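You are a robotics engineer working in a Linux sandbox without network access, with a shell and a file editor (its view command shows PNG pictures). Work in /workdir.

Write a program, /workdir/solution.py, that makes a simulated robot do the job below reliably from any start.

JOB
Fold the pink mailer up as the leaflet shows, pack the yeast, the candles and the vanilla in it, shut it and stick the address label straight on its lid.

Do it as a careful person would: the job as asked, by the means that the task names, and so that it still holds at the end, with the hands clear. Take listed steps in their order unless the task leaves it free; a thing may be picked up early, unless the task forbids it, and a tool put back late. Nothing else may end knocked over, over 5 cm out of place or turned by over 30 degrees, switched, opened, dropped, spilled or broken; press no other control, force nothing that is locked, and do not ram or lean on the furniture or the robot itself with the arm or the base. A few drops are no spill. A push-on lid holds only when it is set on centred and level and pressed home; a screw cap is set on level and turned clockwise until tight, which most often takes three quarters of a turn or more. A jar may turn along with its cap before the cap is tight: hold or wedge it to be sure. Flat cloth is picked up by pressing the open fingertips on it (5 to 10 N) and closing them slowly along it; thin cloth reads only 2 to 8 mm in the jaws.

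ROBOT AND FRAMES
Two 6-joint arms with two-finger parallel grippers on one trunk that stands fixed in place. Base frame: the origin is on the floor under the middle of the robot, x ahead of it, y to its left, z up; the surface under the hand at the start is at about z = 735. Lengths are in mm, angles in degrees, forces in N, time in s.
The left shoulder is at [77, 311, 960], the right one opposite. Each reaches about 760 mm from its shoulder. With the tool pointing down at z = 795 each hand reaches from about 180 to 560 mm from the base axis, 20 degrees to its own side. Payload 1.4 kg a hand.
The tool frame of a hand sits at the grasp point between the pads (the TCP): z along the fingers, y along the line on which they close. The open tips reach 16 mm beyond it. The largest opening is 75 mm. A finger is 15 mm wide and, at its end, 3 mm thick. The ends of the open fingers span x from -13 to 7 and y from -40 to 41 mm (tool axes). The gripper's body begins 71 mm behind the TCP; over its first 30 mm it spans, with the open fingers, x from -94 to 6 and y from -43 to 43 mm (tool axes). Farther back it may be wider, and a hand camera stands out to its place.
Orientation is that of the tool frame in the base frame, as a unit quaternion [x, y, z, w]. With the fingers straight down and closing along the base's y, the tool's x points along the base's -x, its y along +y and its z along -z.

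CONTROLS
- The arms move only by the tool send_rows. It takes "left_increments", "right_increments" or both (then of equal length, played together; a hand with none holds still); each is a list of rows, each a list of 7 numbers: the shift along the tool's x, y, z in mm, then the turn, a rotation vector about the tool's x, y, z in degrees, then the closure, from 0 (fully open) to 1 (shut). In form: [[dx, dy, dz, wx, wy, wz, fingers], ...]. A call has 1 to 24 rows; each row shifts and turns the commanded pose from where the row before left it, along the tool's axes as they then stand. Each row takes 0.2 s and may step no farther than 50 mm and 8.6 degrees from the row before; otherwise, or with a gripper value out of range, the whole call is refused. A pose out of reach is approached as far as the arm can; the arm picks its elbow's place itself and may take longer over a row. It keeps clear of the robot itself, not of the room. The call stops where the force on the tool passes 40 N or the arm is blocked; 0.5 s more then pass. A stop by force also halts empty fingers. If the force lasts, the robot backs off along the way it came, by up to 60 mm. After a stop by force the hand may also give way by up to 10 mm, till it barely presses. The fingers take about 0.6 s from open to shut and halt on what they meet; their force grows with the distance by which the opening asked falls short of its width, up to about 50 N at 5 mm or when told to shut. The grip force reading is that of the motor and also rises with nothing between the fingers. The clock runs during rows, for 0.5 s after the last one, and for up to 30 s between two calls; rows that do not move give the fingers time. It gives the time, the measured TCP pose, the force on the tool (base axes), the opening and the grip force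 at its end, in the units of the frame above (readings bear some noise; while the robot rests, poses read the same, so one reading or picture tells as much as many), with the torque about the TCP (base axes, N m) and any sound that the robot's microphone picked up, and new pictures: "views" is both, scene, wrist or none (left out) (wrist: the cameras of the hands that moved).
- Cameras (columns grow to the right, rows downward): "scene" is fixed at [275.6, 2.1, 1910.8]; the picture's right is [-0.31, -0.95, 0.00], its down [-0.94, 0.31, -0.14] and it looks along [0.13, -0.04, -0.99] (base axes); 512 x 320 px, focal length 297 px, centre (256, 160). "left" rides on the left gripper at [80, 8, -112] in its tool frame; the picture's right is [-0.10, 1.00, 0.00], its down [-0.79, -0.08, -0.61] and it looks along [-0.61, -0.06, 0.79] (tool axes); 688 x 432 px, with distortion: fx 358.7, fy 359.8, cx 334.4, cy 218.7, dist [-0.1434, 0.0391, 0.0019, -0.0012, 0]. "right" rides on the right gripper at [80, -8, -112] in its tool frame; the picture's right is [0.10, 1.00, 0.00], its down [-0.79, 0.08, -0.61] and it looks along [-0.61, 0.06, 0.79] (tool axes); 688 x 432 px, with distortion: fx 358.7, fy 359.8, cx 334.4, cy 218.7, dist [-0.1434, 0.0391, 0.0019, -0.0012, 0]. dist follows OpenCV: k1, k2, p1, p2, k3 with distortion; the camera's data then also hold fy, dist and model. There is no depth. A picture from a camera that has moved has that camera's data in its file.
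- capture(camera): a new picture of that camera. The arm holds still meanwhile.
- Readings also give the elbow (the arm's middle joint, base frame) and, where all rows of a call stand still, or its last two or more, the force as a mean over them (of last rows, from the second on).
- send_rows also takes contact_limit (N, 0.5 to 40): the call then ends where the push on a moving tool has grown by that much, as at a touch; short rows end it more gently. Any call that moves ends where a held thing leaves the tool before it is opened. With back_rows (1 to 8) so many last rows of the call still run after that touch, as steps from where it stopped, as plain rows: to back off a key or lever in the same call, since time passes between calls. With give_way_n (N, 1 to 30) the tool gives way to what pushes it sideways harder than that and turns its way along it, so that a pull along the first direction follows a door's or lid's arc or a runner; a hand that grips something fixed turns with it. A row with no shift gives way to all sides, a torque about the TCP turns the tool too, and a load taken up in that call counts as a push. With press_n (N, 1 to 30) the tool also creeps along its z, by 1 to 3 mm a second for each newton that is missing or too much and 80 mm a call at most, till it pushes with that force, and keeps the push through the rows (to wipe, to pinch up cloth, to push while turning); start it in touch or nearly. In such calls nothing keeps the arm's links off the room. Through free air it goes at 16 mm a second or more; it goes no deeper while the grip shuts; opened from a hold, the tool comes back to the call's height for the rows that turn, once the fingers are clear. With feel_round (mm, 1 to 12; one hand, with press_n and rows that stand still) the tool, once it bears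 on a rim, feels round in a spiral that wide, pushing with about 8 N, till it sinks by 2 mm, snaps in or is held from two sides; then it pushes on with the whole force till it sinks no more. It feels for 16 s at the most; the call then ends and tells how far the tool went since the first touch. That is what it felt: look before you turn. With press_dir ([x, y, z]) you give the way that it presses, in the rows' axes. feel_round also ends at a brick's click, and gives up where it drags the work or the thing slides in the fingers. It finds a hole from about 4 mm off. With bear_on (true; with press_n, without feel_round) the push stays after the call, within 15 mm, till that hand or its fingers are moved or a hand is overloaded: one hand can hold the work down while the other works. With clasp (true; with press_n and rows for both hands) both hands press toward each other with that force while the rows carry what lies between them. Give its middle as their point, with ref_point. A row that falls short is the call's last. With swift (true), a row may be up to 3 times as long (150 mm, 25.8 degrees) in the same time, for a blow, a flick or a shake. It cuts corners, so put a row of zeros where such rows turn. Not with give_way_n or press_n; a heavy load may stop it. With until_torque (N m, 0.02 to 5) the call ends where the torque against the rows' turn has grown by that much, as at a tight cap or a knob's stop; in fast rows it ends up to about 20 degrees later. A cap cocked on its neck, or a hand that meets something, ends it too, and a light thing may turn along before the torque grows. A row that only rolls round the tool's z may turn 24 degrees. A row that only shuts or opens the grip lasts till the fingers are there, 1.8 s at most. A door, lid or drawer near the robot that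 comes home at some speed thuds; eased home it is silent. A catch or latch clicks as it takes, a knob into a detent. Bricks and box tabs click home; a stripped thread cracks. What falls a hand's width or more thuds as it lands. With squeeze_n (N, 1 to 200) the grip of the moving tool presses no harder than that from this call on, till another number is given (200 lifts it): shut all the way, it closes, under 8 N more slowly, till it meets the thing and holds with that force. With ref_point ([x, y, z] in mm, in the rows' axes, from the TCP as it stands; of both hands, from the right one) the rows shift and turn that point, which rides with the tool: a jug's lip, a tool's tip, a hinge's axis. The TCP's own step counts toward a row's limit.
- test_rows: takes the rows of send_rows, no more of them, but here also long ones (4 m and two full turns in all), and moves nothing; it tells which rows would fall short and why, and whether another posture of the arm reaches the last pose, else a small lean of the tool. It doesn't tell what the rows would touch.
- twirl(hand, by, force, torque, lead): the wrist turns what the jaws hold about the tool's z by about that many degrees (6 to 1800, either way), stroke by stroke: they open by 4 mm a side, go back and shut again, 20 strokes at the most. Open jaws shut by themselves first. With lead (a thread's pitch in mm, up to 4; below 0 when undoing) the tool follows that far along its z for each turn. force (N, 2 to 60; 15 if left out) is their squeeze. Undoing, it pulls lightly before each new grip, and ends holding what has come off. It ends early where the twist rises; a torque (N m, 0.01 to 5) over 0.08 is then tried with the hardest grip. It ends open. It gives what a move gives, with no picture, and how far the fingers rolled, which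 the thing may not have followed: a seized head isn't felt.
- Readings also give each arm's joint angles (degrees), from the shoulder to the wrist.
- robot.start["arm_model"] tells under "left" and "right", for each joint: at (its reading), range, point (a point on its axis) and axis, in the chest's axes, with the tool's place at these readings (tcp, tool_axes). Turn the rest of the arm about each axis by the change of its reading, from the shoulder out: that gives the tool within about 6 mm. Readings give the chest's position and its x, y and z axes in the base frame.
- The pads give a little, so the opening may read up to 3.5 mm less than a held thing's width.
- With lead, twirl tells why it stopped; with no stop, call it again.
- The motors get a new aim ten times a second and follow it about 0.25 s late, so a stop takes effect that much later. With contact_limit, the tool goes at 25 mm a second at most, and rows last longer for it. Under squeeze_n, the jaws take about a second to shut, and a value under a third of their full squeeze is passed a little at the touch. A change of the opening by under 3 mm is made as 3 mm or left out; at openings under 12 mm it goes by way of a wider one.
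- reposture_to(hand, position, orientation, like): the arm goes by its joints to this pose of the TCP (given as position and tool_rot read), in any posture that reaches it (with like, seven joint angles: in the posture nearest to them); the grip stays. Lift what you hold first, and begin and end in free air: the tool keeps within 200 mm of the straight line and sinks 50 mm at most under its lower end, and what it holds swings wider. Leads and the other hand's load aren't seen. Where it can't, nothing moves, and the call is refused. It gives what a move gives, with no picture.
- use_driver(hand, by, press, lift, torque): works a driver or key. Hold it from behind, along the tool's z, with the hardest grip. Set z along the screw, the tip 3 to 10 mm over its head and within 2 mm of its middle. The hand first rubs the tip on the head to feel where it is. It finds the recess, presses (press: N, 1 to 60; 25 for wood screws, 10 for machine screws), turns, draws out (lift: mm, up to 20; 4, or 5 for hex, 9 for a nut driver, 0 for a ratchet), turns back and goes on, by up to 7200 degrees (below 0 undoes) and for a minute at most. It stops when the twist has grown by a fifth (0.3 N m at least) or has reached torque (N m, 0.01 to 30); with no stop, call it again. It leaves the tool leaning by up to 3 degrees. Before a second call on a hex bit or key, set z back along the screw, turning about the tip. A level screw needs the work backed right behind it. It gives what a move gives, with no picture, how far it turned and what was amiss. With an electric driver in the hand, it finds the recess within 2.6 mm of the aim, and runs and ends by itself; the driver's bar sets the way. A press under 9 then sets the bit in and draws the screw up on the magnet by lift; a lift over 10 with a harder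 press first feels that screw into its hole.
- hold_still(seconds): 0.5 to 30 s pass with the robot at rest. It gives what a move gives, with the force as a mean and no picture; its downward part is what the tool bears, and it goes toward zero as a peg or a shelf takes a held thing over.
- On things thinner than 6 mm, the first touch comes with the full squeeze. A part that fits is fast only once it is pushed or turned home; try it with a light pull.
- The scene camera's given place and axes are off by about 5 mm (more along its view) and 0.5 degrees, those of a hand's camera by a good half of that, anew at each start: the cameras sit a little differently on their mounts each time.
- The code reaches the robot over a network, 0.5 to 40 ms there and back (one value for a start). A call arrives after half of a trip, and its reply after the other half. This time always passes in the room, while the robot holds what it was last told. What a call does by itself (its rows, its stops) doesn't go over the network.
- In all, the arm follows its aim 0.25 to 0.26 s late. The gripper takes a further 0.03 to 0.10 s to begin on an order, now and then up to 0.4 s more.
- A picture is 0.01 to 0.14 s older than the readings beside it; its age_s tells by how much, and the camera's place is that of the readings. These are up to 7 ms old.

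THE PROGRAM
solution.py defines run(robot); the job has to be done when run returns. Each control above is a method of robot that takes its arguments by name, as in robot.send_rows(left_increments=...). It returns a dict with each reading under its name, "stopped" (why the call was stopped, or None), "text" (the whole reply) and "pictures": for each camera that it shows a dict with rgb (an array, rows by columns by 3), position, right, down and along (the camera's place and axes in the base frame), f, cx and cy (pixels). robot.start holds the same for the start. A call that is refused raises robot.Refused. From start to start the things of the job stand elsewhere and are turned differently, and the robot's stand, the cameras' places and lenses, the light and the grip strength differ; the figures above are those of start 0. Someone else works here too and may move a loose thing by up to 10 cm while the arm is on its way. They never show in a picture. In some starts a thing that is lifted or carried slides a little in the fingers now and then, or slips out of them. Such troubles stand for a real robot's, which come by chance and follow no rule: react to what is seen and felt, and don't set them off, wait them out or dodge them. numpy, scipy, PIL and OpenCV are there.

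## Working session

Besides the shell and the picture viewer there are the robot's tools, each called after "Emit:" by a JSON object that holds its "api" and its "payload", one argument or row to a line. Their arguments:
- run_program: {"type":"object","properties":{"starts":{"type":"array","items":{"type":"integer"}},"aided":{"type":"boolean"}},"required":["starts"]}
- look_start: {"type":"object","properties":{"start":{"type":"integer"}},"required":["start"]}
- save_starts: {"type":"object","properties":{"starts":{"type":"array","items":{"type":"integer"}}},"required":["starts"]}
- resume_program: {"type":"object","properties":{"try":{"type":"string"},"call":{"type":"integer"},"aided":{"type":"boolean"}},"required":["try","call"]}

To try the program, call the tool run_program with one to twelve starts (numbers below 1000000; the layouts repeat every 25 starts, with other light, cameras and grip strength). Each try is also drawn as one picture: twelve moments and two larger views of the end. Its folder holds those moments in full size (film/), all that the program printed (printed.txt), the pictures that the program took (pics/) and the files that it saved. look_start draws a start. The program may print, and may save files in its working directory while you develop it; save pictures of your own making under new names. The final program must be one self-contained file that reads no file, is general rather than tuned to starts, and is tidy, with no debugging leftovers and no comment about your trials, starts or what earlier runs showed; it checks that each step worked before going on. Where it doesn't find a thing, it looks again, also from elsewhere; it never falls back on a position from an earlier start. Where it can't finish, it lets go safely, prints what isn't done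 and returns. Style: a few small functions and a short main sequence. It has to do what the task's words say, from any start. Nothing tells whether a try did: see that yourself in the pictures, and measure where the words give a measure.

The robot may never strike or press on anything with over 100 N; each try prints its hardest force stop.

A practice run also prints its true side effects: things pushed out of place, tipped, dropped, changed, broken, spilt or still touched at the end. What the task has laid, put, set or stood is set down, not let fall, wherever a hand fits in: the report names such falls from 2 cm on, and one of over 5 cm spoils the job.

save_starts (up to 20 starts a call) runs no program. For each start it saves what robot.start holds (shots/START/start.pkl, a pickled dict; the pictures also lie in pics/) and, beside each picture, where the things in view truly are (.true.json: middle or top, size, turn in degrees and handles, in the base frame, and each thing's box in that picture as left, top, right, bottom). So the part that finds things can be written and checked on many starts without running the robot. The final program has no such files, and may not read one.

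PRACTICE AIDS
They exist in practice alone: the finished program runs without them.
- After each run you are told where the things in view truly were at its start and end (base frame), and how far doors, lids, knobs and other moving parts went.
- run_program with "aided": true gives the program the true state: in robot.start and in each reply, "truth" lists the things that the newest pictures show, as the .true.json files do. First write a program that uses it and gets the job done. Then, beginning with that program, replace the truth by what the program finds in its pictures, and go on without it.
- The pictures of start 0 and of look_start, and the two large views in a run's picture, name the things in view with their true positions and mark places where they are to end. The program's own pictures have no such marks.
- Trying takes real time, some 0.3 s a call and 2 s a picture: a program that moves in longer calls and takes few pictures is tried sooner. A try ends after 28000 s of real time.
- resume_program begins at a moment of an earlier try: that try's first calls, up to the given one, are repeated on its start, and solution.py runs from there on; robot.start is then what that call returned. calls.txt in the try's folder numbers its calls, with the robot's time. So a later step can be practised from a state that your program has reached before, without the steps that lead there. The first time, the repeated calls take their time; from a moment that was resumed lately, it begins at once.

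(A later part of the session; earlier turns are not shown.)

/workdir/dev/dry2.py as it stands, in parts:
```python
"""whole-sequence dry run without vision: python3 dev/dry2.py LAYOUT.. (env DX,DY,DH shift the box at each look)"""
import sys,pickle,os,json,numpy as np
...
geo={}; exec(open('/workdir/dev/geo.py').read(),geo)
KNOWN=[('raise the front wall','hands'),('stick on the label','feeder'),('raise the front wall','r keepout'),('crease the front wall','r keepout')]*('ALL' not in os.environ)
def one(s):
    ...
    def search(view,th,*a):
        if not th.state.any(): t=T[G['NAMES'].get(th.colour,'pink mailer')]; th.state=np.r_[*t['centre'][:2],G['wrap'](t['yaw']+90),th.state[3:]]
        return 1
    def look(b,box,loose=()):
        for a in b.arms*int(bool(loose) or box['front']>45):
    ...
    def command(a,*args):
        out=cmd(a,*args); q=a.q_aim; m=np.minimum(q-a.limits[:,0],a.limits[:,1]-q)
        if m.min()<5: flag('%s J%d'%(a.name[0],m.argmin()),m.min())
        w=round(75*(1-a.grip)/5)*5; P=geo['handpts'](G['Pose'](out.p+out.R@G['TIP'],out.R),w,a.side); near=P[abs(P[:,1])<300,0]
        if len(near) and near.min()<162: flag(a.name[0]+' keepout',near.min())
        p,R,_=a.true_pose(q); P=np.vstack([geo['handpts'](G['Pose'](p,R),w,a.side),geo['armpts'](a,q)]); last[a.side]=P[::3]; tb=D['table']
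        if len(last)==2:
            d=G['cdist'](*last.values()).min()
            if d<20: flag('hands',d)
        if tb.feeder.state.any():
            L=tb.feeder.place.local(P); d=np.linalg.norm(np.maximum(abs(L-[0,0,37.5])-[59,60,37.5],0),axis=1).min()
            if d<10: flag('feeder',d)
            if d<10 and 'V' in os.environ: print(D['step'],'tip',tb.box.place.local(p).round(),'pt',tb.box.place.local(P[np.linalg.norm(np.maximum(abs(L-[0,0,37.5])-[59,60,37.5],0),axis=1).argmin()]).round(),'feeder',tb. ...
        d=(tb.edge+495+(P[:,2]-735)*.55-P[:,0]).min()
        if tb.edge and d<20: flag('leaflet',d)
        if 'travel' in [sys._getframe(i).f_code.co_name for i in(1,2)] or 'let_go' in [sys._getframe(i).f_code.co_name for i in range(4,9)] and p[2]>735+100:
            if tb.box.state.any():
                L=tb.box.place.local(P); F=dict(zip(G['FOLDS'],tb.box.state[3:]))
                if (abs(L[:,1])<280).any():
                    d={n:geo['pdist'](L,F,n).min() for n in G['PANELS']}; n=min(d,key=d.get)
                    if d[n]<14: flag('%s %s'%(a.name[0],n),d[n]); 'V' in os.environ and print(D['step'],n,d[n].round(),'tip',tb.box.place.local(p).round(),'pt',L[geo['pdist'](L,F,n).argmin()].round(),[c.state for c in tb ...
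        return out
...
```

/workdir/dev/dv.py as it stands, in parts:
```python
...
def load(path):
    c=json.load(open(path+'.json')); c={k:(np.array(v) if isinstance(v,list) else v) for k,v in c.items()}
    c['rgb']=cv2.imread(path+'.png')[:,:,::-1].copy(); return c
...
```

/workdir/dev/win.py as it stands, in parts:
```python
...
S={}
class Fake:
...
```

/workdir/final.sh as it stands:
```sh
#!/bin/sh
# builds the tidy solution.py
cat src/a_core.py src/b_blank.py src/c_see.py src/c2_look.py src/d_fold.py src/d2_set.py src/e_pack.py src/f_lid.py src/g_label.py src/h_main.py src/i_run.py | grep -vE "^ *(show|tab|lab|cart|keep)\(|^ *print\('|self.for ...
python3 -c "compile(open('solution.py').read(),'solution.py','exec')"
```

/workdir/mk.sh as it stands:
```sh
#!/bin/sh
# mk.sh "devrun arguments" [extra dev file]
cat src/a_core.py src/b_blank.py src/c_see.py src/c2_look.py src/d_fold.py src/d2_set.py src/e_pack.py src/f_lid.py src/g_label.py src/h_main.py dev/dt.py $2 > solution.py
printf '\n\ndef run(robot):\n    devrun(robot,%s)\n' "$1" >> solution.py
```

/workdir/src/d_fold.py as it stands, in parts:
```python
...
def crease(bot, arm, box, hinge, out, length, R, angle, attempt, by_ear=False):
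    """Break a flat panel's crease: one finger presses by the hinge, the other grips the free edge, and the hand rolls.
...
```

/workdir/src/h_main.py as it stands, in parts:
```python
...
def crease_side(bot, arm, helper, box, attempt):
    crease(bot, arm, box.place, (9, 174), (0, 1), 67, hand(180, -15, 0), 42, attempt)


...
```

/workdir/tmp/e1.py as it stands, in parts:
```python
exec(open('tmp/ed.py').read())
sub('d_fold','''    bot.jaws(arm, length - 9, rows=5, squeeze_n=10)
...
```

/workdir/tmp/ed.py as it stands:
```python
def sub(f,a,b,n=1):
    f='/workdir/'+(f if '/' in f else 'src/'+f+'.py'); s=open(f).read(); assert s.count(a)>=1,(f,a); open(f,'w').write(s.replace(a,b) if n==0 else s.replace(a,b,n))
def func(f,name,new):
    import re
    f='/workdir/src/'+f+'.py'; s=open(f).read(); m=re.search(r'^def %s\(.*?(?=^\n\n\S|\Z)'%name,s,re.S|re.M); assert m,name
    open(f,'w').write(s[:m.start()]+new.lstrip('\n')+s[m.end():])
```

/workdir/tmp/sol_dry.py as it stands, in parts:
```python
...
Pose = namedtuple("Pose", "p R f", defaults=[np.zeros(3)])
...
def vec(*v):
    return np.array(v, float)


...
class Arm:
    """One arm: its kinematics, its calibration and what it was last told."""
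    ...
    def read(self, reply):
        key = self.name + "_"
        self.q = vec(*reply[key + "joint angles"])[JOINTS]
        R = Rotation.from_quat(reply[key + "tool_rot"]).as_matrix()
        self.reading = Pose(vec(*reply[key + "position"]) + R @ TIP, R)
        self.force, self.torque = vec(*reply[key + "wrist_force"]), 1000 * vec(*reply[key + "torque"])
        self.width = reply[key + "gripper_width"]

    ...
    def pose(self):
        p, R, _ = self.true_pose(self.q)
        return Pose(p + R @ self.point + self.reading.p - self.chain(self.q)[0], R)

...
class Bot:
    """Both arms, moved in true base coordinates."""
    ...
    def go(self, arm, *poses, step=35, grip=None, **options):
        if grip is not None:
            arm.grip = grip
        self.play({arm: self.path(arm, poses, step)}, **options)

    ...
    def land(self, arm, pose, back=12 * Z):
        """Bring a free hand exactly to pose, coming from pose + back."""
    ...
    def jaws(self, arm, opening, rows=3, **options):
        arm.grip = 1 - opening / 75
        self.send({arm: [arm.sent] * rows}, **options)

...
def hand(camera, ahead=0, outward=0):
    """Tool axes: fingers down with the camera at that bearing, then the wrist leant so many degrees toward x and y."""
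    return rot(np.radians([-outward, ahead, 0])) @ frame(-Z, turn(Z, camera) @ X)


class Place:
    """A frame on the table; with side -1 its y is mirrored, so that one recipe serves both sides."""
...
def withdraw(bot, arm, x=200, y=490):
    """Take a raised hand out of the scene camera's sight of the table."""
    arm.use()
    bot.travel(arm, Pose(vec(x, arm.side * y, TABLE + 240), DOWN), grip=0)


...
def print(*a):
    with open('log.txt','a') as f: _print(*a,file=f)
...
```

```bash
cd /workdir && cat dev/ko.py; cat dev/win.py; grep -h "^cal " runs/1[01]*/log.txt | awk '{gsub(/\[|\]/," "); print $2,$9}' | sort -k2 -n | awk '{a[NR]=$2} END{print NR,a[1],a[int(NR*.05)],a[int(NR*.25)],a[int(NR*.5)],a[int(NR*.75)],a[int(NR*.95)],a[NR]}'; grep -h "^cal \|^edge" runs/112_start218/log.txt
```

```text
import glob,re,numpy as np
rows=[]
for f in sorted(glob.glob('runs/0[89]*/log.txt')+glob.glob('runs/1*/log.txt')):
    if f<'runs/086': continue
    L=open(f).read().split('\n'); cal={}; last=None; cur=None
    for l in L:
        if l.startswith('cal'): cal[l.split()[1]]=np.array(l.split('[')[1].strip(']').split(),float)
        m=re.match(r'#\d+ look\d+ \[([^\]]*)\]',l)
        if m: last=np.array(m[1].split()[:3],float); cur=None
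        m=re.match(r'== lock the (\w+)',l)
        if m and m[1] in cal and last is not None:
            s=1 if m[1]=='left' else -1; c=cal[m[1]]
            x,y,h=last[0]-c[6],s*(last[1]-c[7]),s*last[2]
            cur=[160+.85*(x-395)-1.8*h-.1*(y-25),x,y,h,f[5:-8],m[1],0,c[:6]]; rows.append(cur)
        if cur and 'would meet' in l: cur[6]+=1
rows.sort(key=lambda r:r[0]); print(len(rows))
for r in rows[:22]+[r for r in rows[22:] if r[6]]+rows[-4:]: print('%.0f x%.0f y%.0f h%.1f'%tuple(r[:4]),*r[4:])
"""working window of the late actions"""
import sys,pickle,os,numpy as np
os.makedirs('/workdir/tmp/dry/w',exist_ok=True); os.chdir('/workdir/tmp/dry/w')
geo={}; exec(open('/workdir/dev/geo.py').read(),geo)
G={}; exec(compile(open('/workdir/tmp/sol_dry.py').read(),'solution.py','exec'),G); globals().update({k:v for k,v in G.items() if k!='print'})
st=pickle.load(open('/workdir/shots/11/start.pkl','rb')); st.pop('truth',None)
G['show']=G['tab']=lambda *a,**k:0
S={}
class Fake:
    start=st
    def step(s):
        b=S['b']; r=dict(time_s=0,stopped=None,text='heard: click' if np.linalg.norm(b.left.push+b.right.push)>29 else '',pictures={})
        for a in b.arms:
            q=a.q_aim; p,R=a.chain(q)[:2]; k=a.name+'_'
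            r.update({k+'joint angles':list(np.insert(q,2,0)),k+'tool_rot':Rotation.from_matrix(R).as_quat(),k+'position':p-R@TIP,k+'wrist_force':[0,0,0],k+'torque':[0,0,0],k+'gripper_width':round(max(9,75*(1-a.grip)),1)})
            out=a.sent; P=geo['handpts'](Pose(out.p+out.R@TIP,out.R),round(75*(1-a.grip)/5)*5,a.side); near=P[abs(P[:,1])<300,0]
            if len(near) and a is S['a']: S['k']=min(S['k'],near.min())
        return r
    def send_rows(s,**k): return s.step()
    def hold_still(s,seconds): return s.step()
acts={'side':lambda b,a,P:fold_side(b,a,P,0,21),'clampS':lambda b,a,P:clamp(b,a,P,(-15,95,50),hand(180,-29,0)),'anchor':lambda b,a,P:anchor(b,a,P,66),'clampF':lambda b,a,P:clamp(b,a,P,(-61.5,45,46),hand(90,0,48)),
 'flap':bend_flap,'wing':fold_wing,'shut':lambda b,a,P:shut_lid(b,a,P,-9)}
for n in sys.argv[2:]:
  for y,h in eval(sys.argv[1]):
    o=[]
    for x in eval(os.environ.get('XS','(385,395,405,415,425,435,445,455)')):
        S['b']=b=Bot(Fake()); S['a']=b.left; S['k']=999; withdraw(b,b.left); S['k']=999
        try: acts[n](b,b.left,Place(x,y,h)); o.append('%d:%3d'%(x,S['k']))
        except Failed as e: o.append('%d:---'%x)
    print('%-7s y%4d h%3d '%(n,y,h),' '.join(o),flush=True)
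112 -3.3 -2.7 -0.8 0.1 1.3 3.1 3.4
cal left 9 0.89 [ -0.9  -1.2   0.7  -0.6   0.3  -1.9   1.6 -13.2   0.5  -1.8  -1.7   3.   -0.1   0.1  -0. ]
cal right 10 0.84 [ -0.2  -1.2   1.9   4.1  -0.5   3.3  33.4 -11.8  -1.5  -2.3   0.2   2.3   0.2   0.1   0. ]
edge 204 station [364.   12.5   0. ]
cal left 10 0.85 [ -0.8  -1.    1.1  -1.2   0.2  -1.7   5.1 -12.1   4.1  -1.7  -1.8   2.9  -0.1   0.1  -0.1]
cal right 10 0.81 [-0.7 -0.6  1.2  4.6 -0.6  2.8 31.2 -9.6 -0.5 -2.4  0.   2.4  0.2  0.1  0. ]
```

```bash
cd /workdir && cat > dev/lean.py <<'E'
import sys,pickle,os,glob,numpy as np
exec(open('/workdir/dev/win.py').read().split("acts=")[0])
cals=[]
for f in glob.glob('/workdir/runs/09[03]*/log.txt')+glob.glob('/workdir/runs/1*/log.txt'):
    L=open(f).read().split('\n')
    try: cals.append([np.array([l for l in L if l.startswith('cal '+n)][-1].split('[')[1].strip(']').split(),float) for n in('left','right')])
    except IndexError: pass
C=np.array(cals); print(len(C),'base x',np.percentile(C[:,:,6],(0,5,25,50,75,95,100)),'diff',np.percentile(C[:,0,6]-C[:,1,6],(0,5,50,95,100)),'J3',np.percentile(C[:,:,3],(0,5,50,95,100)))
cal=vec(-0.7,-0.6,1.2,4.6,-0.6,2.8,31.2,-9.6,-0.5,-2.4,0.,2.4,0.2,0.1,0.)
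st_=Arm.steer
def steer(a,*k):
    o=st_(a,*k); m=np.minimum(a.q_aim-a.limits[:,0],a.limits[:,1]-a.q_aim)
    if m.min()<S['m'][0]: S['m']=m.min(),m.argmin()
    return o
Arm.steer=steer
for c,x,y,h in ((cal,360,5,-2.4),(0*cal,325,25,-3),(0*cal,325,-42,0),(0*cal,345,25,0),(0*cal,372,25,0),(0*cal,372,-42,0),(0*cal,410,25,0),(0*cal,410,35,3)):
    o=[]
    for lean in (-15,-10,-5,0,5):
        S['m']=99,0; S['b']=b=Bot(Fake()); S['a']=a=b.right; a.cal=c; S['k']=999; withdraw(b,a); S['k']=999; S['m']=99,0
        try: crease(b,a,Place(x,y,h),(9,174),(0,1),67,hand(180,lean,0),42,0); o.append('%d:%3d J%d=%d'%(lean,S['k'],S['m'][1],S['m'][0]))
        except Failed as e: o.append('%d:---'%lean)
    print(c.any(),x,y,h,' | '.join(o),flush=True)
E
python3 dev/lean.py
```

```text
52 base x [-30.2 -19.1  -0.2   8.6  16.4  27.7  37.9] diff [-26.1 -20.3   1.6  34.4  39.4] J3 [-4.2 -3.3  0.   3.5  7.5]
True 360 5 -2.4 -15:165 J3=17 | -10:184 J3=17 | -5:202 J3=17 | 0:224 J3=16 | 5:242 J3=16
False 325 25 -3 -15:152 J3=13 | -10:171 J3=13 | -5:192 J3=13 | 0:211 J3=12 | 5:230 J3=12
False 325 -42 0 -15:166 J3=14 | -10:186 J3=14 | -5:208 J3=14 | 0:227 J3=13 | 5:246 J3=12
False 345 25 0 -15:183 J3=13 | -10:202 J3=13 | -5:223 J3=13 | 0:242 J3=12 | 5:261 J3=12
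False 372 25 0 -15:208 J3=14 | -10:227 J3=13 | -5:249 J3=12 | 0:268 J3=12 | 5:287 J3=8
False 372 -42 0 -15:210 J3=14 | -10:230 J3=14 | -5:252 J3=13 | 0:271 J3=13 | 5:290 J3=12
False 410 25 0 -15:244 J3=13 | -10:263 J3=13 | -5:285 J3=12 | 0:304 J3=7 | 5:323 J3=3
False 410 35 3 -15:256 J3=13 | -10:275 J3=13 | -5:297 J3=12 | 0:316 J3=5 | 5:335 J3=3
```

```bash
cd /workdir && python3 - <<'E'
exec(open('tmp/ed.py').read())
sub('h_main','''    crease(bot, arm, box.place, (9, 174), (0, 1), 67, hand(180, -15, 0), 42, attempt)
''','''    lean = np.interp(box.state[0] - arm.cal[6], (325, 365), (-4, -15))  # more upright where the trunk is near
    crease(bot, arm, box.place, (9, 174), (0, 1), 67, hand(180, lean, 0), 42, attempt)
''')
E
for r in 213 221; do sed -n '/== raise the back/,/== turn in the left back/p' runs/112_start$r/log.txt | grep -E "look|back 136|left|==" | cut -c1-170; done; sed -n '/== lock the right/,/== pack/p' runs/112_start213/log.txt | grep -vE " side [0-9]" | cut -c1-170; grep "==" runs/112_start200/log.txt | awk '{print $NF}' | tr '\n' ' '; echo; grep "==" runs/112_start202/log.txt | awk '{print $NF}' | tr '\n' ' '; echo;  sed -n '/== lay the blank/,/== crease the left/p' runs/112_start203/log.txt | grep -v slide | cut -c1-150; grep ^edge runs/112_start203/log.txt; sed -n '/== pack/,/== bend/p' runs/112_start203/log.txt | cut -c1-200
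```

```text
== raise the back wall  resume call 399  t=617
#405 look16 [430.6 -37.1  -3.8] off [0.4 1.  0.3] F=84 B=41 eLF=-6(-3) Li=21 eRF=-6 Ri=21 
#431 look17 [428.  -37.4  -1.5] off [-0.2 -0.3 -0.3] F=84 B=40 eLF=-6 Li=21 eRF=-6 Ri=21 
  #446 back 136 l tip -97,58,137 err 0,-2,1 F 1,-0,1 w 0.0 M428,-37 y-1 t0 Ri=21 eLF=-6 eRF=-6 lid=9
  #447 back 136 l tip -99,58,135 err -1,-2,-1 F -1,0,1 w 0.0 M428,-37 y-1 t0 Ri=21 eLF=-6 eRF=-6 lid=10
  #448 back 136 l tip -98,58,136 err -0,-2,0 F 1,0,-1 w 0.0 M428,-37 y-1 t0 Ri=21 eLF=-6 eRF=-6 lid=9
  #451 back left l tip 147,123,209 err 2,3,-5 F -3,0,-1 w 0.2 M428,-37 y-1 t0 F=84 Ri=21 eRF=-6
#462 look18 [428.  -37.5  -1.4] off [-0.2 -0.3 -0.3] F=84 B=76 eLF=-6 Li=21 eRF=-6 Ri=21 
== turn in the left back ear  resume call 463  t=716
== raise the back wall  resume call 480  t=716
#486 look19 [428.   15.   -2.5] off [-0.9 -0.1  0.1] F=80(+6) B=41 Li=21 eRF=-1(+4) Ri=21 
#507 look20 [422.5  13.7  -1. ] off [-0.4 -0.3 -0.4] F=80(+6) B=41 eLF=-1(+3) Li=21 eRF=-1(+5) Ri=21 
  #521 back 136 l tip -96,58,139 err 2,-2,3 F 2,0,1 w 0.0 M423,14 y-1 t0 Ri=21 lid=8
  #522 back 136 l tip -99,58,133 err -2,-2,-3 F -0,1,2 w 0.0 M423,14 y-1 t0 Ri=21 lid=10
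  #523 back 136 l tip -97,59,136 err 1,-1,-0 F -2,-1,1 w 0.0 M423,14 y-1 t0 Ri=21 lid=9
  #526 back left l tip 143,122,209 err -2,2,-5 F 2,-0,-1 w 0.0 M423,14 y-1 t0 F=80 Ri=21
#537 look21 [422.6  13.8  -1. ] off [-0.3 -1.2 -0.3] F=80(+6) B=111(-35) Li=21 Ri=21 
== turn in the left back ear  resume call 538  t=813
== lock the right wall  resume call 642  t=1007
  #647 clamped l tip -63,44,47 err -1,-1,1 F 1,0,17 w 2.6 M430,-35 y-5 t0 B=88 F=89 Li=88 Lo=90 Lt=92 eLB=90 eLF=90 eRF=90
  #650 put back l tip -64,46,46 err -0,0,-0 F -1,0,4 w 2.6 M443,-34 y-0 t0 B=88 F=91 Li=88 Lo=90 Lt=91 eLB=90 eLF=90 eRF=90
#661 look24 [441.8 -34.   -0.4] off [-1.4 -0.9 -0.2] F=91 B=88 eLF=90 eLB=90 Lo=90 Lt=91 Li=88 eRF=90 eRB=88 Ri=21 
  #667 clamped l tip -13,93,51 err 2,-2,1 F -2,-0,18 w 9.0 M443,-37 y-0 t0 B=88 F=91 Li=89 Lo=90 Lt=91 eLB=90 eRB=88 eRF=90
  #692 pinched w 9.0 F [-2.1 -3.5  3.8] at [10.5 97.2 31.2] 90.4 57.5 122.0 tab 92.0 4.2 clicks 0
  #694 leant w 18.1 F [1.1 2.9 0.7] at [-54.7  96.6  28.1] 90.4 47.0 125.0 tab 83.8 5.8 clicks 0
  #695 TEXT stopped in row 3 (right hand): the held thing left the tool; the commanded pose is now the measured one
  #696 TEXT stopped in row 2 (right hand): the held thing left the tool; the commanded pose is now the measured one
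  #699 pressed w 11.0 F [ 1.4 10.1 27.4] at [-56.3  96.   14.6] 89.8 77.3 103.0 tab 92.0 2.1 clicks 0
  #700 TEXT heard: click, click
  #702 eased w 10.6 F [-2.3 -0.1 14.1] at [-53.5  95.8  19.8] 89.8 93.1 87.3 tab 92.0 0.1 clicks 2
  #705 home w 16.3 F [ 1.5  4.6 21.6] at [-55.6  93.2  18.2] 89.6 92.6 87.0 tab 91.0 0.2 clicks 2
#721 look25 [446.6 -36.6   0.4] off [-0.6 -1.4  0.5] F=91 B=89 eLF=90 eLB=90 Lo=90 Lt=90 Li=89 eRF=90 eRB=90 Ro=90 Rt=92 Ri=87(+3) 
== pack the cartons  resume call 722  t=1124
t=0 t=160 t=235 t=428 t=479 t=526 t=624 t=676 t=724 t=782 t=849 t=910 t=970 t=1029 t=1085 t=1186 t=1293 t=1396 t=1458 t=1524 t=1588 t=1638 t=1706 
t=0 t=81 t=153 t=305 t=345 t=381 t=507 t=552 t=589 t=633 t=688 t=737 t=786 t=834 t=882 t=975 t=1067 t=1154 t=1207 t=1260 t=1315 t=1351 t=1398 
== lay the blank straight  resume call 133  t=174
#135 look4 [385.4  14.2 -23.4] off [ 0.  -0.1 -0. ]  
#153 look5 [369.8  23.7  -7.1] off [0.4 0.4 0.2]  
#174 look6 [363.2  23.1  -3.3] off [-0.2 -0.3  0.1]  
#192 look7 [360.7  22.9  -2. ] off [ 0.3 -0.6  0.4]  
#226 look8 [360.8  22.9  -2. ] off [ 0.3 -0.5  0.4]  
cal left 10 0.91 [ 0.5 -1.1  0.8  2.6  1.6 -0.5 17.   8.4  0.1 -3.9  0.4  0.3 -0.1  0.1 -0. ]
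#260 look9 [360.8  22.9  -2. ] off [-0. -0.  0.]  
cal right 10 0.86 [ 0.2 -1.2  0.8  3.2  1.9 -2.9 18.4 13.9 -2.4  0.3  1.9 -3.2  0.3  0.3  0. ]
== crease the left wall  resume call 261  t=355
edge 200 station [360.   21.2   0. ]
== pack the cartons  resume call 690  t=1072
  #692 seen yeast est [575.9 345.7   0.1] off [-3.9 -0.2] 0.1 z 745.0 tilt 0 w 74.9 inbox [143.4 335.2] 2
  #697 lifted yeast est [575.9 345.7   0.1] off [-0.9  1.8] -0.9 z 751.0 tilt 1 w 49.0 inbox [140.5 333.1] 3
  #706 put yeast est [575.9 345.7   0.1] off [144.1 276.8] 1.1 z 748.0 tilt 0 w 55.0 inbox [ 4.2 52.2] 1
  #710 seen candles est [514.2 422.1  -0. ] off [-0.6  1.2] -0.0 z 744.0 tilt 0 w 74.9 inbox [ 74.8 406.9] 2
  #715 lifted candles est [514.2 422.1  -0. ] off [-1.6  1.2] -0.0 z 756.0 tilt 1 w 40.3 inbox [ 75.8 406.9] 2
  #724 put candles est [514.2 422.1  -0. ] off [ 87.5 457.2] 1.0 z 747.0 tilt 0 w 47.4 inbox [  2.8 -51.9] 1
  #728 seen vanilla est [416.4 398.6   0.1] off [0.6 1.8] -0.9 z 744.0 tilt 0 w 74.9 inbox [-23.3 379.4] 3
  #729 TEXT stopped in row 5 (left hand): the force on the tool passed its limit at 40 N (the readings are from after the stop); the commanded pose is now the measured one
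  land miss [-5.1 -0.6 -2.3] F [-2.3 -0.5  4.2] [-0.1 -0.4 -0.2] other [array([-0. , -0.5,  0.4])] q [-19.1  23.9 141.7 -20.9  78.  -15.6] [-19.1  23.9 141.7 -20.9  78.  -15.6] [0. 0. 0. 0. 0. 0.]
A move failed (stopped in row 5 (left hand): the force on the tool passed its limit at 40 N (the readings are from after the stop); the commanded pose is now the measured one); going on.
#740 look24 [424.   15.7  -1.9] off [-1.8 -1.2  0.1] F=89 B=89 eLF=90 eLB=90 Lo=90 Lt=90 Li=89 eRF=90 eRB=90 Ro=90 Rt=92 Ri=88 
  #743 seen vanilla est [414.7 398.4   0.1] off [-1.1  1.5] -0.9 z 744.0 tilt 0 w 74.9 inbox [-23.3 379.4] 3
  #747 lifted vanilla est [414.7 398.4   0.1] off [-2.1  1.5] 0.1 z 757.0 tilt 0 w 45.1 inbox [-22.3 379.5] 2
  #756 put vanilla est [414.7 398.4   0.1] off [-14.1 383.5] 1.1 z 747.0 tilt 0 w 50.9 inbox [ 3.1 -1.9] 1
#765 look25 [424.1  16.7  -1.8] off [-1.6 -0.2  0.2] F=89 B=89 eLF=90 eLB=90 Lo=90 Lt=90 Li=89 eRF=90 eRB=90 Ro=90 Rt=92 Ri=88 
== bend the flap  resume call 766  t=1178
```

```bash
cd /workdir && cat src/e_pack.py
```

```text
# ---- The cartons ----


LEANS = (35, 20, 5, -10)  # of the hand on a carton; only with the first does it clear the upright lid


def grasp(place, lean):
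    """The hand's pose on a carton that lies at place."""
    return place((-5 * lean / 35, 0, 7), hand(180, -lean, 0))


def can_come_at(arm, place, lean):
    p, R, _ = grasp(place, lean)
    return all(arm.reaches(Pose(p + offset, R)) for offset in (0 * Z, 50 * Z, -85 * R[:, 2]))


def way_to_take(arm, carton):
    """The greatest lean with which the hand can come at the carton; its heading is turned to suit."""
    for lean in LEANS:
        for heading in wrap(carton.state[2], 180) + vec(0, 180):
            if can_come_at(arm, Place(*carton.state[:2], heading), lean):
                carton.state[2] = heading
                return lean


def take(bot, arm, carton, lean):
    """Look at a carton from close by, grip it gently across its width and lift it; gives whether that worked."""
    before = carton.state
    postures = [grasp(carton.place, other).R for other in sorted(LEANS, key=lambda other: abs(other - lean))]
    view = first(see_from(bot, arm, carton.place.world(10 * Z), R, (260, 235)) for R in postures + [hand(180, -29, 0), DOWN])
    if not spot(view, carton, before[:2], 30, before[2] + np.arange(-20, 21, 10)):
        return False
    cart(bot, carton, 'seen')
    pose = grasp(carton.place, lean)
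    arm.grip = 1 - (carton.width + 18) / 75
    bot.land(arm, pose, 32 * Z)
    bot.jaws(arm, 0, rows=6, squeeze_n=8)
    bot.go(arm, Pose(pose.p + 12 * Z, pose.R), step=6)
    cart(bot, carton, 'lifted')
    if holds(arm, carton):
        bot.go(arm, Pose(pose.p + 36 * Z, pose.R), step=12)
    return holds(arm, carton)


def holds(arm, carton):
    return abs(arm.width + 1 - carton.width) < 5


def put(bot, arm, carton, pose, back):
    """Set the carton down, coming from pose + back, and leave the same way; gives whether it was still in the hand."""
    for away in (back, 10 * unit(back)):
        bot.go(arm, Pose(pose.p + away, pose.R), step=20)
        arm.sync()
    bot.go(arm, pose, step=4)
    held = holds(arm, carton)
    bot.jaws(arm, carton.width + 5, squeeze_n=200)
    bot.go(arm, Pose(pose.p + 20 * unit(back), pose.R), step=8)
    bot.go(arm, Pose(pose.p + back, pose.R))
    cart(bot, carton, 'put')
    return held


def relook(bot, table, carton):
    """Leave a carton that was missed or lost, and find it anew."""
    bot.jaws(bot.left, carton.width + 12, squeeze_n=200)
    rise(bot, bot.left, 130)
    find(bot, table, carton)


def draw_nearer(bot, table, carton):
    """Slide a carton that is too far off to be gripped toward the left hand's side, by a fingertip on its top."""
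    toward = vec(*unit(vec(400, 280) - carton.state[:2]), 0)
    paths = [carton.state + np.outer((0, 25, 50, 75), turn(Z, off) @ toward) for off in (0, 25, -25, 50, -50)]
    path = max(paths, key=lambda path: min(20, *(table.gap(carton, state) for state in path[1:])))
    drag(bot, table, carton, {bot.left: carton.top * Z}, path, 5)
    find(bot, table, carton)


def free_spot(arm, table, carton, lean):
    """Where beside the folding place a hand with this lean can put a carton, to take it next with as much lean as may be."""
    spots = corners(table.edge + np.arange(65, 430, 10), table.station[1] + vec(325, 350, 375, 400), (0,))
    spots = [state for state in sorted(spots, key=lambda state: state[0] + 3 * state[1]) if table.gap(carton, state) > 24]
    for next_lean in LEANS[:max(1, LEANS.index(lean))]:
        for state in spots:
            if can_come_at(arm, Place(*state - 15 * X), next_lean) and can_come_at(arm, Place(*state), lean):
                return state
    raise Failed(f"there is no room to move the {carton.colour} carton aside")


def set_aside(bot, table, carton):
    """See to it that a carton lies beside the folding place, in a way that lets the fully leaning hand take it."""
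    arm = bot.left
    for _ in range(8):
        lean = way_to_take(arm, carton)
        clear = min(carton.footprint(carton.state)[:, 1].min() - 290, carton.place.world(-190 * X)[1] - 215) > table.station[1]
        if lean == LEANS[0] and clear:
            return
        if lean is None:
            draw_nearer(bot, table, carton)
            continue
        goal = free_spot(arm, table, carton, lean)
        print('move', carton.colour, carton.state, lean, goal)
        pose = grasp(Place(*goal), lean)
        with tolerating():
            if take(bot, arm, carton, lean):
                bot.travel(arm, Pose(pose.p + 36 * Z, pose.R))
                if holds(arm, carton) and put(bot, arm, carton, pose, 36 * Z):
                    carton.state = goal
                    rise(bot, arm, 100)
                    continue
        relook(bot, table, carton)
    raise Failed(f"the {carton.colour} carton could not be moved aside")


def clear_station(bot, table):
    for carton in sorted(table.cartons.values(), key=lambda carton: -carton.state[1]):
        set_aside(bot, table, carton)
    withdraw(bot, bot.left)


def bring_in(bot, arm, box, carton, y, tilt):
    """Set the held carton down in the box at y, the hand leaning away from the side wall by tilt; gives whether it got there."""
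    lean, edge = turn(X, tilt), np.sign(tilt) * carton.width / 2 * Y
    pose = box(vec(-1, y, CARD) - edge + lean @ (edge + 7 * Z), lean @ hand(180, -35, 0))
    back = 100 * box.axes @ lean @ Z
    low, high = (box((3, 215, z), hand(180, -35, 0)) for z in (45, 110))
    with tolerating():
        bot.travel(arm, low)
        if not holds(arm, carton):
            return False
        bot.go(arm, high, Pose(pose.p + back, pose.R), step=25)
        arrived = holds(arm, carton) and put(bot, arm, carton, pose, back)
        bot.go(arm, high)
        return arrived
    if holds(arm, carton):
        rise(bot, arm, 110)
        bot.go(arm, high, low, step=25)
        home = grasp(carton.place, 35)
        bot.travel(arm, Pose(home.p + 36 * Z, home.R))
        put(bot, arm, carton, home, 36 * Z)
    return False


def stow(bot, table, carton, y, tilt):
    arm, box = bot.left, table.box
    for _ in range(5):
        if way_to_take(arm, carton) != LEANS[0]:
            set_aside(bot, table, carton)
        with tolerating():
            if take(bot, arm, carton, 35) and bring_in(bot, arm, box.place, carton, y, tilt):
                return
        relook(bot, table, carton)
        look(bot, box)
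        if (abs(box.place.local(carton.place.origin))[:2] < (55, 88)).all():
            return
    raise Failed(f"the {carton.colour} carton could not be put into the box")


def pack(bot, table):
    for name, y, tilt in (("yeast", 57, 23), ("candles", -54, -23), ("vanilla", -1.5, 0)):
        stow(bot, table, table.cartons[name], y, tilt)
    rise(bot, bot.left)
    look(bot, table.box)
```

```bash
cd /workdir && for r in 109_start208 110_start215 110_start219 110_start220; do echo $r; cut -c1-150 runs/$r/printed.txt; done; sed -n '/== pack/,/== bend/p' runs/112_start219/log.txt | cut -c1-160; echo; for f in runs/09[0-9]*/log.txt runs/1*/log.txt; do awk -v f=$f '/^==/{s=$0} /TEXT.*passed its limit/{print substr(f,6,14), substr(s,4,28), substr($0,1,50)} /land miss/{print substr(f,6,14), substr(s,4,28), substr($0,1,90)}' $f; done
```

```text
109_start208
A move failed (stopped in row 5 (left hand): the force on the tool passed its limit at 40 N (the readings are from after the stop); the commanded pose
The mailer is folded, packed, shut and labelled.
110_start215
A move failed (the back wall slipped out of the fingers); going on.
A move failed (stopped in row 16 (right hand): the force on the tool passed its limit at 40 N (the readings are from after the stop); the commanded po
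The mailer is folded, packed, shut and labelled.
110_start219
A move failed (the left hand came down on something); going on.
The mailer is folded, packed, shut and labelled.
110_start220
A move failed (the left hand came down on something); going on.
A move failed (the back wall slipped out of the fingers); going on.
The mailer is folded, packed, shut and labelled.
== pack the cartons  resume call 674  t=1038
#687 look23 [428.7 -48.   -2.4] off [ 0.5 -0.3  0. ] F=89 B=89 eLF=90 eLB=90 Lo=90 Lt=90 Li=89 eRF=90 eRB=90 Ro=90 Rt=92 Ri=87(+3) 
  #690 seen yeast est [515.9 277.6  -2.3] off [-9.4  2.9] -1.9 z 745.0 tilt 0 w 75.2 inbox [ 83.7 326.1] 2
  #695 lifted yeast est [515.9 277.6  -2.3] off [-8.4  1.9] -0.9 z 756.0 tilt 0 w 49.6 inbox [ 82.6 327.1] 1
  #697 TEXT stopped in row 4 (left hand): the held thing left the tool; the commanded pose is now the measured one
#709 look24 [428.6 -48.   -2.3] off [ 0.4 -0.2  0.1] F=89 B=89 eLF=90 eLB=90 Lo=90 Lt=90 Li=89 eRF=90 eRB=90 Ro=90 Rt=92 Ri=87(+3) 
  #712 seen yeast est [474.  215.3  -1.8] off [-8.9  2.4] -1.4 z 745.0 tilt 0 w 75.2 inbox [ 43.9 262.7] 2
  #717 lifted yeast est [474.  215.3  -1.8] off [-4.9  3.4] -0.4 z 754.0 tilt 1 w 49.6 inbox [ 39.9 261.6] 1
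  #726 put yeast est [474.  215.3  -1.8] off [ 37.5 212.1] 0.6 z 748.0 tilt 0 w 55.2 inbox [ 6.2 52.2] 0
  #730 seen candles est [626.  276.5   0.1] off [-14.3   3.6] 0.5 z 744.0 tilt 0 w 75.2 inbox [198.6 330.1] 2
  #735 lifted candles est [626.  276.5   0.1] off [-10.3   3.6] -0.5 z 751.0 tilt 1 w 39.6 inbox [194.6 330. ] 3
  #744 put candles est [626.  276.5   0.1] off [183.2 381.4] 2.5 z 747.0 tilt 0 w 46.8 inbox [ 16.9 -55.4] 0
  #748 seen vanilla est [416.8 279.2  -0.5] off [-8.5  1.9] -1.2 z 744.0 tilt 0 w 74.8 inbox [-16.4 325.6] 3
  #753 lifted vanilla est [416.8 279.2  -0.5] off [-12.5   1.9] -0.2 z 760.0 tilt 0 w 45.6 inbox [-12.4 325.8] 2
  #762 put vanilla est [416.8 279.2  -0.5] off [-20.3 331. ] 1.8 z 747.0 tilt 0 w 50.4 inbox [ 8.1 -3.7] 0
#771 look25 [428.8 -47.2  -2.3] off [-0.3  0.6  0.1] F=89 B=89 eLF=90 eLB=90 Lo=90 Lt=90 Li=89 eRF=90 eRB=90 Ro=90 Rt=92 Ri=87(+3) 
== bend the flap  resume call 772  t=1170

090_start40/lo lock the right wall  resume    #670 TEXT stopped in row 3 (right hand): the for
090_start48/lo lock the right wall  resume    #666 TEXT stopped in row 3 (right hand): the for
092_start48/lo stick on the label  resume c   land miss [-8.2 -1.2 -7.5] F [ 1.1 -0.1  1.1] [ 0.5 -0.4  1. ] other [array([-3.4,  1.9,
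092_start48/lo stick on the label  resume c   land miss [-0.3  1.5 -6.6] F [-1.4  1.6  0.5] [ 0.3 -0.1  1.2] other [array([-3.3,  1.7,
092_start48/lo stick on the label  resume c   land miss [ 1.3 -0.   2.9] F [-2.6  0.9  0.5] [ 0.5 -0.1  0.6] other [array([-3.3,  1.9,
092_start48/lo stick on the label  resume c   land miss [ 1.9 -0.9  3.6] F [-2.4  1.7  0.7] [ 0.4 -0.8  1.2] other [array([-3.4,  1.9,
093_start50/lo lift the lid  resume call 29   #340 TEXT stopped in row 13 (right hand): the fo
093_start54/lo pack the cartons  resume cal   land miss [16.2 -1.8 12.1] F [-5.   0.6 16.4] [ 2.1 -1.4  0.7] other [array([-2.9, -1.1,
093_start67/lo pack the cartons  resume cal   land miss [ 4.1  9.5 16.2] F [-1.3  0.9  4.8] [1.  0.4 0.5] other [array([-0.4, -0.3,  0
104_start100/l move the cartons aside  resu   land miss [-3.1  1.  11.3] F [-2.5  1.4 13.8] [ 0.   1.2 -1. ] other [array([ 1.1, -0.1,
104_start101/l crease the front wall  resum   #324 TEXT stopped in row 7 (right hand): the for
104_start1011/ crease the front wall  resum   #408 TEXT stopped in row 8 (left hand): the forc
104_start1063/ lock the right wall  resume    #1057 TEXT stopped in row 2 (left hand): the for
105_start1063/ lock the right wall  resume    #753 TEXT stopped in row 1 (right hand): the for
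112_start203/l pack the cartons  resume cal   #729 TEXT stopped in row 5 (left hand): the forc
112_start203/l pack the cartons  resume cal   land miss [-5.1 -0.6 -2.3] F [-2.3 -0.5  4.2] [-0.1 -0.4 -0.2] other [array([-0. , -0.5,
```

```bash
cd /workdir && python3 - <<'E'
exec(open('tmp/ed.py').read())
sub('e_pack','''    bot.land(arm, pose, 32 * Z)
    bot.jaws(arm, 0, rows=6, squeeze_n=8)
''','''    bot.land(arm, Pose(pose.p + 6 * Z, pose.R), 26 * Z)
    bot.go(arm, pose, step=2)
    bot.jaws(arm, 0, rows=6, squeeze_n=8)
''')
import glob,numpy as np,pickle
cals={}
for f in glob.glob('/workdir/runs/09[03]*/log.txt')+glob.glob('/workdir/runs/1*/log.txt')+glob.glob('/workdir/runs/08[06]*/log.txt'):
    L=open(f).read().split('\n')
    try: cals[f.split('start')[1]]=np.array([np.array([l for l in L if l.startswith('cal '+n)][-1].split('[')[1].strip(']').split(),float) for n in('left','right')])
    except IndexError: pass
C=sorted(cals.values(),key=lambda c:-c[:,6].max()); pickle.dump(C,open('tmp/cals.pkl','wb'))
print(len(C)); [print(i,c[:,6],c[:,3]) for i,c in enumerate(C) if i<6 or i>len(C)-4]
s=open('dev/dry2.py').read()
a=s.index("            import glob\n"); b=s.index("        return 1\n    sp=")
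s=s[:a]+"            a.cal=pickle.load(open('/workdir/tmp/cals.pkl','rb'))[int(os.environ['CAL'])][int(a.side<0)].copy()\n"+s[b:]
s=s.replace("near.min()<162","near.min()<172").replace("('raise the front wall','r keepout'),('crease the front wall','r keepout')","")
open('dev/dry2.py','w').write(s)
E
sh mk.sh ""; cp solution.py tmp/sol_dry.py
( (for c in 0 1 2 3 -1; do CAL=$c python3 dev/dry2.py 18; done > tmp/dry_a.txt 2>&1) & (for c in 0 4 5 -1 -2; do CAL=$c python3 dev/dry2.py 20; done > tmp/dry_b.txt 2>&1) & wait ); cat tmp/dry_a.txt tmp/dry_b.txt | cut -c1-700
```

```text
72
0 [38.6  4.1] [ 6.8 -3.4]
1 [37.9 -1.1] [ 6.7 -3.3]
2 [11.2 35.1] [-1.1  4.6]
3 [ 5.1 31.2] [-1.2  4.6]
4 [11.5 30.4] [0.  3.5]
5 [ 29.2 -10.2] [ 6.9 -3.3]
69 [ -7.2 -19.4] [-1.3 -3.7]
70 [ -7.5 -15.7] [ 2.7 -2.3]
71 [-25.7 -20.7] [-3.2 -3.1]
## 18 t=1270 calls 794 pics 137 edge 208 station [368.   27.5   0. ] hanging [0. 0. 0.] [92. 51.  0.] views 10 10 10 10
   crease the front wall/crease l keepout 162; raise the front wall/stroke l keepout 135; lock the right wall/stroke feeder 2; shut the lid/shut_lid l J3 3
## 18 t=1270 calls 793 pics 137 edge 208 station [368.   26.8   0. ] hanging [0. 0. 0.] [92. 51.  0.] views 10 10 10 10
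   crease the front wall/crease l keepout 162; raise the front wall/stroke l keepout 135; lock the right wall/stroke feeder 1; shut the lid/shut_lid l J3 3
## 18 t=1206 calls 746 pics 125 edge 208 station [368.  42.   0.] hanging [0. 0. 0.] [92. 51.  0.] views 10 10 10 10
   raise the front wall/stroke l keepout 163; shut the lid/shut_lid l J3 3
## 18 t=1184 calls 730 pics 124 edge 208 station [368.   14.2   0. ] hanging [0. 0. 0.] [92. 51.  0.] views 10 10 10 10
   raise the front wall/stroke l keepout 163; lock the right wall/stroke feeder 0; lock the right wall/seat r keepout 171; shut the lid/shut_lid l J3 3
## 18 t=1202 calls 748 pics 127 edge 208 station [348.8  22.7   0. ] hanging [0. 0. 0.] [92. 51.  0.] views 10 10 11 11
   move the cartons aside/<genexpr> l keepout 171; raise the front wall/stroke l keepout 153; lock the right wall/stroke feeder 7; bend the flap/bend_flap l J5 4; bend the flap/rise l J5 4; shut the lid/shut_lid l J3 3
## 20 t=1192 calls 743 pics 122 edge 200 station [360.  -39.5   0. ] hanging [0. 0. 0.] [92. 51.  0.] views 7 10 10 10
   raise the front wall/stroke r keepout 170; lock the left wall/seat l keepout 163; shut the lid/shut_lid r J3 3
## 20 t=1191 calls 743 pics 122 edge 200 station [360.  -35.5   0. ] hanging [0. 0. 0.] [92. 51.  0.] views 7 10 10 10
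   move the cartons aside/<genexpr> l keepout 171; raise the front wall/stroke r keepout 147; lock the right wall/seat r keepout 166; shut the lid/shut_lid r J3 3
## 20 t=1194 calls 744 pics 123 edge 200 station [360.  -45.3   0. ] hanging [0. 0. 0.] [92. 51.  0.] views 7 10 10 11
   raise the front wall/stroke r keepout 171; lock the left wall/seat l keepout 163; shut the lid/shut_lid r J3 3
## 20 t=1193 calls 744 pics 123 edge 200 station [348.8 -44.3   0. ] hanging [0. 0. 0.] [92. 51.  0.] views 7 10 10 11
   raise the front wall/stroke r keepout 149; lock the right wall/seat r keepout 168; shut the lid/shut_lid r J3 3
## 20 t=1194 calls 744 pics 123 edge 200 station [360. -34.   0.] hanging [0. 0. 0.] [92. 51.  0.] views 7 10 10 11
   raise the front wall/stroke r keepout 159; shut the lid/shut_lid r J3 3
```

```bash
cd /workdir && (V=1 CAL=3 python3 dev/dry2.py 18 | grep -v "^stick" | cut -c1-200 | head -30) ; sed -n 1,60p dev/geo.py | cut -c1-220
```

```text
lock the right wall tip [  24. -256.   23.] pt [  29. -331.   77.] feeder [ 505.4 -373.1   10. ] 4.371015851701303
lock the right wall tip [  24. -256.   17.] pt [  40. -333.   75.] feeder [ 505.4 -373.1   10. ] 0.27613891472739027
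lock the right wall tip [  24. -256.   11.] pt [  51. -335.   72.] feeder [ 505.4 -373.1   10. ] 0.0
lock the right wall tip [  24. -247.   11.] pt [  63. -327.   76.] feeder [ 505.4 -373.1   10. ] 2.093042592677207
lock the right wall tip [  24. -238.   11.] pt [  74. -320.   80.] feeder [ 505.4 -373.1   10. ] 8.47912205174567
## 18 t=1184 calls 730 pics 124 edge 208 station [368.   14.2   0. ] hanging [0. 0. 0.] [92. 51.  0.] views 10 10 10 10
   raise the front wall/stroke l keepout 163; lock the right wall/stroke feeder 0; lock the right wall/seat r keepout 171; shut the lid/shut_lid l J3 3
import sys,pickle
exec(open('/workdir/src/a_core.py').read()+open('/workdir/src/b_blank.py').read())
np.set_printoptions(precision=1,suppress=True,linewidth=200)
ST=pickle.load(open('/workdir/shots/17/start.pkl','rb'))
ARMS={1:Arm('left',ST),-1:Arm('right',ST)}
def cloud(w,side=1):
    P=[]
    for z in np.r_[0,2,5,np.arange(9,73,5)]:
        xs=np.interp(z,(0,21,44,57,63),(-6,-25,-50,-70,-96)); t=np.interp(z,(0,20,40,60),(3,8,17,26))
        for x in np.linspace(6,xs,int((6-xs)/9)+2):
            for s in(1,-1): P+=[(x,s*w/2,-z),(x,s*(w/2+t),-z)]
    n=len(P)
    for x in np.linspace(-90,6,9):
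        for y in np.linspace(-45,45,8): P+=[(x,y,-74),(x,y,-95)]
    for z in range(100,230,12):
        for a in np.arange(12)*np.pi/6: P.append((-44+30*np.cos(a),30*np.sin(a),-z))
    for x in range(-10,70,8): P+=[(x,8*side+d,-135+e) for d,e in((7,0),(-7,0),(0,7),(0,-7))]
    for d in np.random.RandomState(0).randn(40,3): P.append(vec(82,8*side,-130)+16*unit(d))
    return np.array(P)-[2,0,0]
_C={}
def handpts(pose,w,side=1):
    if (w,side) not in _C: _C[w,side]=cloud(w,side)
    return pose.p+_C[w,side]@pose.R.T
SPH=np.array([unit(d) for d in np.random.RandomState(1).randn(24,3)])
def armpts(arm,q):
    p,R,pts,ax=arm.chain(q); w=p+R@vec(-46,0,-245)
    C=[(w,38),((w+pts[3])/2,38)]+[(pts[3]+(pts[2]-pts[3])*s,40) for s in np.linspace(0,1,7)]
    return np.vstack([c+r*SPH for c,r in C])
def pdist(P,folds,name):
    R,t=lift(folds,name); L=(P-t)@R; O=np.array(PANELS[name][3]); A=O; B=np.roll(O,-1,0); E=B-A
    D=L[:,None,:2]-A[None]; s=np.clip((D*E).sum(2)/(E*E).sum(1),0,1); d=np.linalg.norm(D-s[...,None]*E,axis=2).min(1)
    cr=E[:,0]*D[...,1]-E[:,1]*D[...,0]; inside=(cr<=0).all(1)|(cr>=0).all(1)
    return np.hypot(np.where(inside,0,d),np.maximum(abs(L[:,2]-1.5)-1.5,0))
def ik(side,pose):
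    arm=ARMS[side]; best=None
    for seed in(vec(side*20,20,85,70,90,0),vec(side*20,20,85,20,90,90),vec(side*20,20,85,20,90,-90)):
        q,m=arm.solve(pose,seed)
        if best is None or m<best[1]: best=q,m
        if m<1: break
    q,m=best; marg=np.minimum(q-arm.limits[:,0],arm.limits[:,1]-q)
    return q,m,marg
def report(tag,side,p,R,w,folds,base=(420,-30),skip=(),other=None,show=True,tipfree=10):
    """p,R in the mirrored frame of the arm `side`; folds are given for side=+1 as the working side"""
    pose=Pose(vec(*p),R); P=handpts(pose,w); pl=Place(*base,0,side); q,m,marg=ik(side,pl(p,R))
    P=np.vstack([P,pl.local(armpts(ARMS[side],q))]); far=np.linalg.norm((P-pose.p)[:,None]-np.outer([w/2,-w/2],R[:,1]),axis=2).min(1)>tipfree
    d={n:pdist(P[far],folds,n).min() for n in PANELS if n not in skip}; d['table']=P[far,2].min()
    if other is not None:
        from scipy.spatial import cKDTree
        d['other']=cKDTree(other).query(P)[0].min()
    near=sorted(d.items(),key=lambda kv:kv[1])[:3]; wr=pl(p,R).p+pl(p,R).R@vec(-46,0,-245)
    if show: print(tag,'miss %.0f'%m,'q',q.round().astype(int),'marg %d@%d'%(marg.min(),marg.argmin()),'wrist',wr.round().astype(int),' '.join('%s:%.0f'%(k if isinstance(k,str) else k[0]+'+-'[k[1]<0],v) for k,v in near))
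    return m,marg,d,P
def grip(folds,name,spot,az,cam,tilt=0):
    """tip at flat spot, fingers pointing along flat azimuth az, camera 90*cam further"""
    z=turn(Z,az)@X; R0=frame(z,turn(Z,90*cam)@z); R,t=lift(folds,name); return R@vec(*spot,1.5)+t,R@R0@turn(X,tilt)
def az(a): return (math.cos(math.radians(a)),math.sin(math.radians(a)))
def clear(p,R,w,folds,names,tipfree=12,tip=0):
    P=handpts(Pose(vec(*p),R),w); P=P[np.linalg.norm(P-p-tip*R[:,1],axis=1)>tipfree]
    return [pdist(P,folds,n).min() for n in names]+[P[:,2].min()]
def contact(folds,name,spot,off=5):
```

```bash
cd /workdir && sh final.sh && cp solution.py tmp/final_113.py && rm -rf src_113 && cp -r src src_113 && diff tmp/final_109.py solution.py
```

```text
900c900
<     Each attempt takes a slightly different place and dip of the hand. Gives whether the panel stayed in the fingers.
---
>     Later attempts take a slightly different place and dip of the hand. Gives whether the panel stayed in the fingers.
906c906
<     shift, dip = ((0, 2.5), (1, 1.5), (0, 0.8), (3, 1.8), (2, 3.5), (-1, 1.5), (2, 0.3))[attempt % 7]
---
>     shift, dip = ((0, 2.5), (1, 1.5), (2, 3.5), (0, 0.8), (3, 1.8), (-1, 1.5))[attempt // 4 * 2 + attempt % 2]
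1285c1285,1286
<     bot.land(arm, pose, 32 * Z)
---
>     bot.land(arm, Pose(pose.p + 6 * Z, pose.R), 26 * Z)
>     bot.go(arm, pose, step=2)
1608c1609,1610
<     crease(bot, arm, box.place, (9, 174), (0, 1), 67, hand(180, -15, 0), 42, attempt)
---
>     lean = np.interp(box.state[0] - arm.cal[6], (325, 365), (-4, -15))  # more upright where the trunk is near
>     crease(bot, arm, box.place, (9, 174), (0, 1), 67, hand(180, lean, 0), 42, attempt)
1644c1646
<     stroke(bot, arm, box.place, "back ear", {"back": 69}, -15, 157 + attempt / 2, vec(5, 45, 35))
---
>     stroke(bot, arm, box.place, "back ear", {"back": 69}, -15, 157 + attempt / 3, vec(5, 45, 35))
1693,1695c1695,1698
< def hands(bot, box, side):
<     """The hand that works on this side, and the one that helps."""
<     return bot.arms[::side or (LEFT if box.state[1] > bot.origin[1] else RIGHT)]
---
> def hands(bot, box, side, attempt):
>     """The hand that works on this side, and the one that helps. Where either will do, they change over after every two attempts."""
>     nearer = LEFT if box.state[1] > bot.origin[1] else RIGHT
>     return bot.arms[::side or nearer * (-1) ** (attempt // 2)]
1727,1729c1730,1732
<         for attempt in range(8):
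<             put_back(bot, *hands(bot, box, side), table, attempt)
<             arm, helper = hands(bot, box, side)
---
>         for attempt in range(12):
>             put_back(bot, *hands(bot, box, side, attempt), table, attempt)
>             arm, helper = hands(bot, box, side, attempt)
1739c1742
<             if sure or least and box[panel] >= least - 0.5 * attempt:
---
>             if sure or least and box[panel] >= least - 0.4 * attempt:
```

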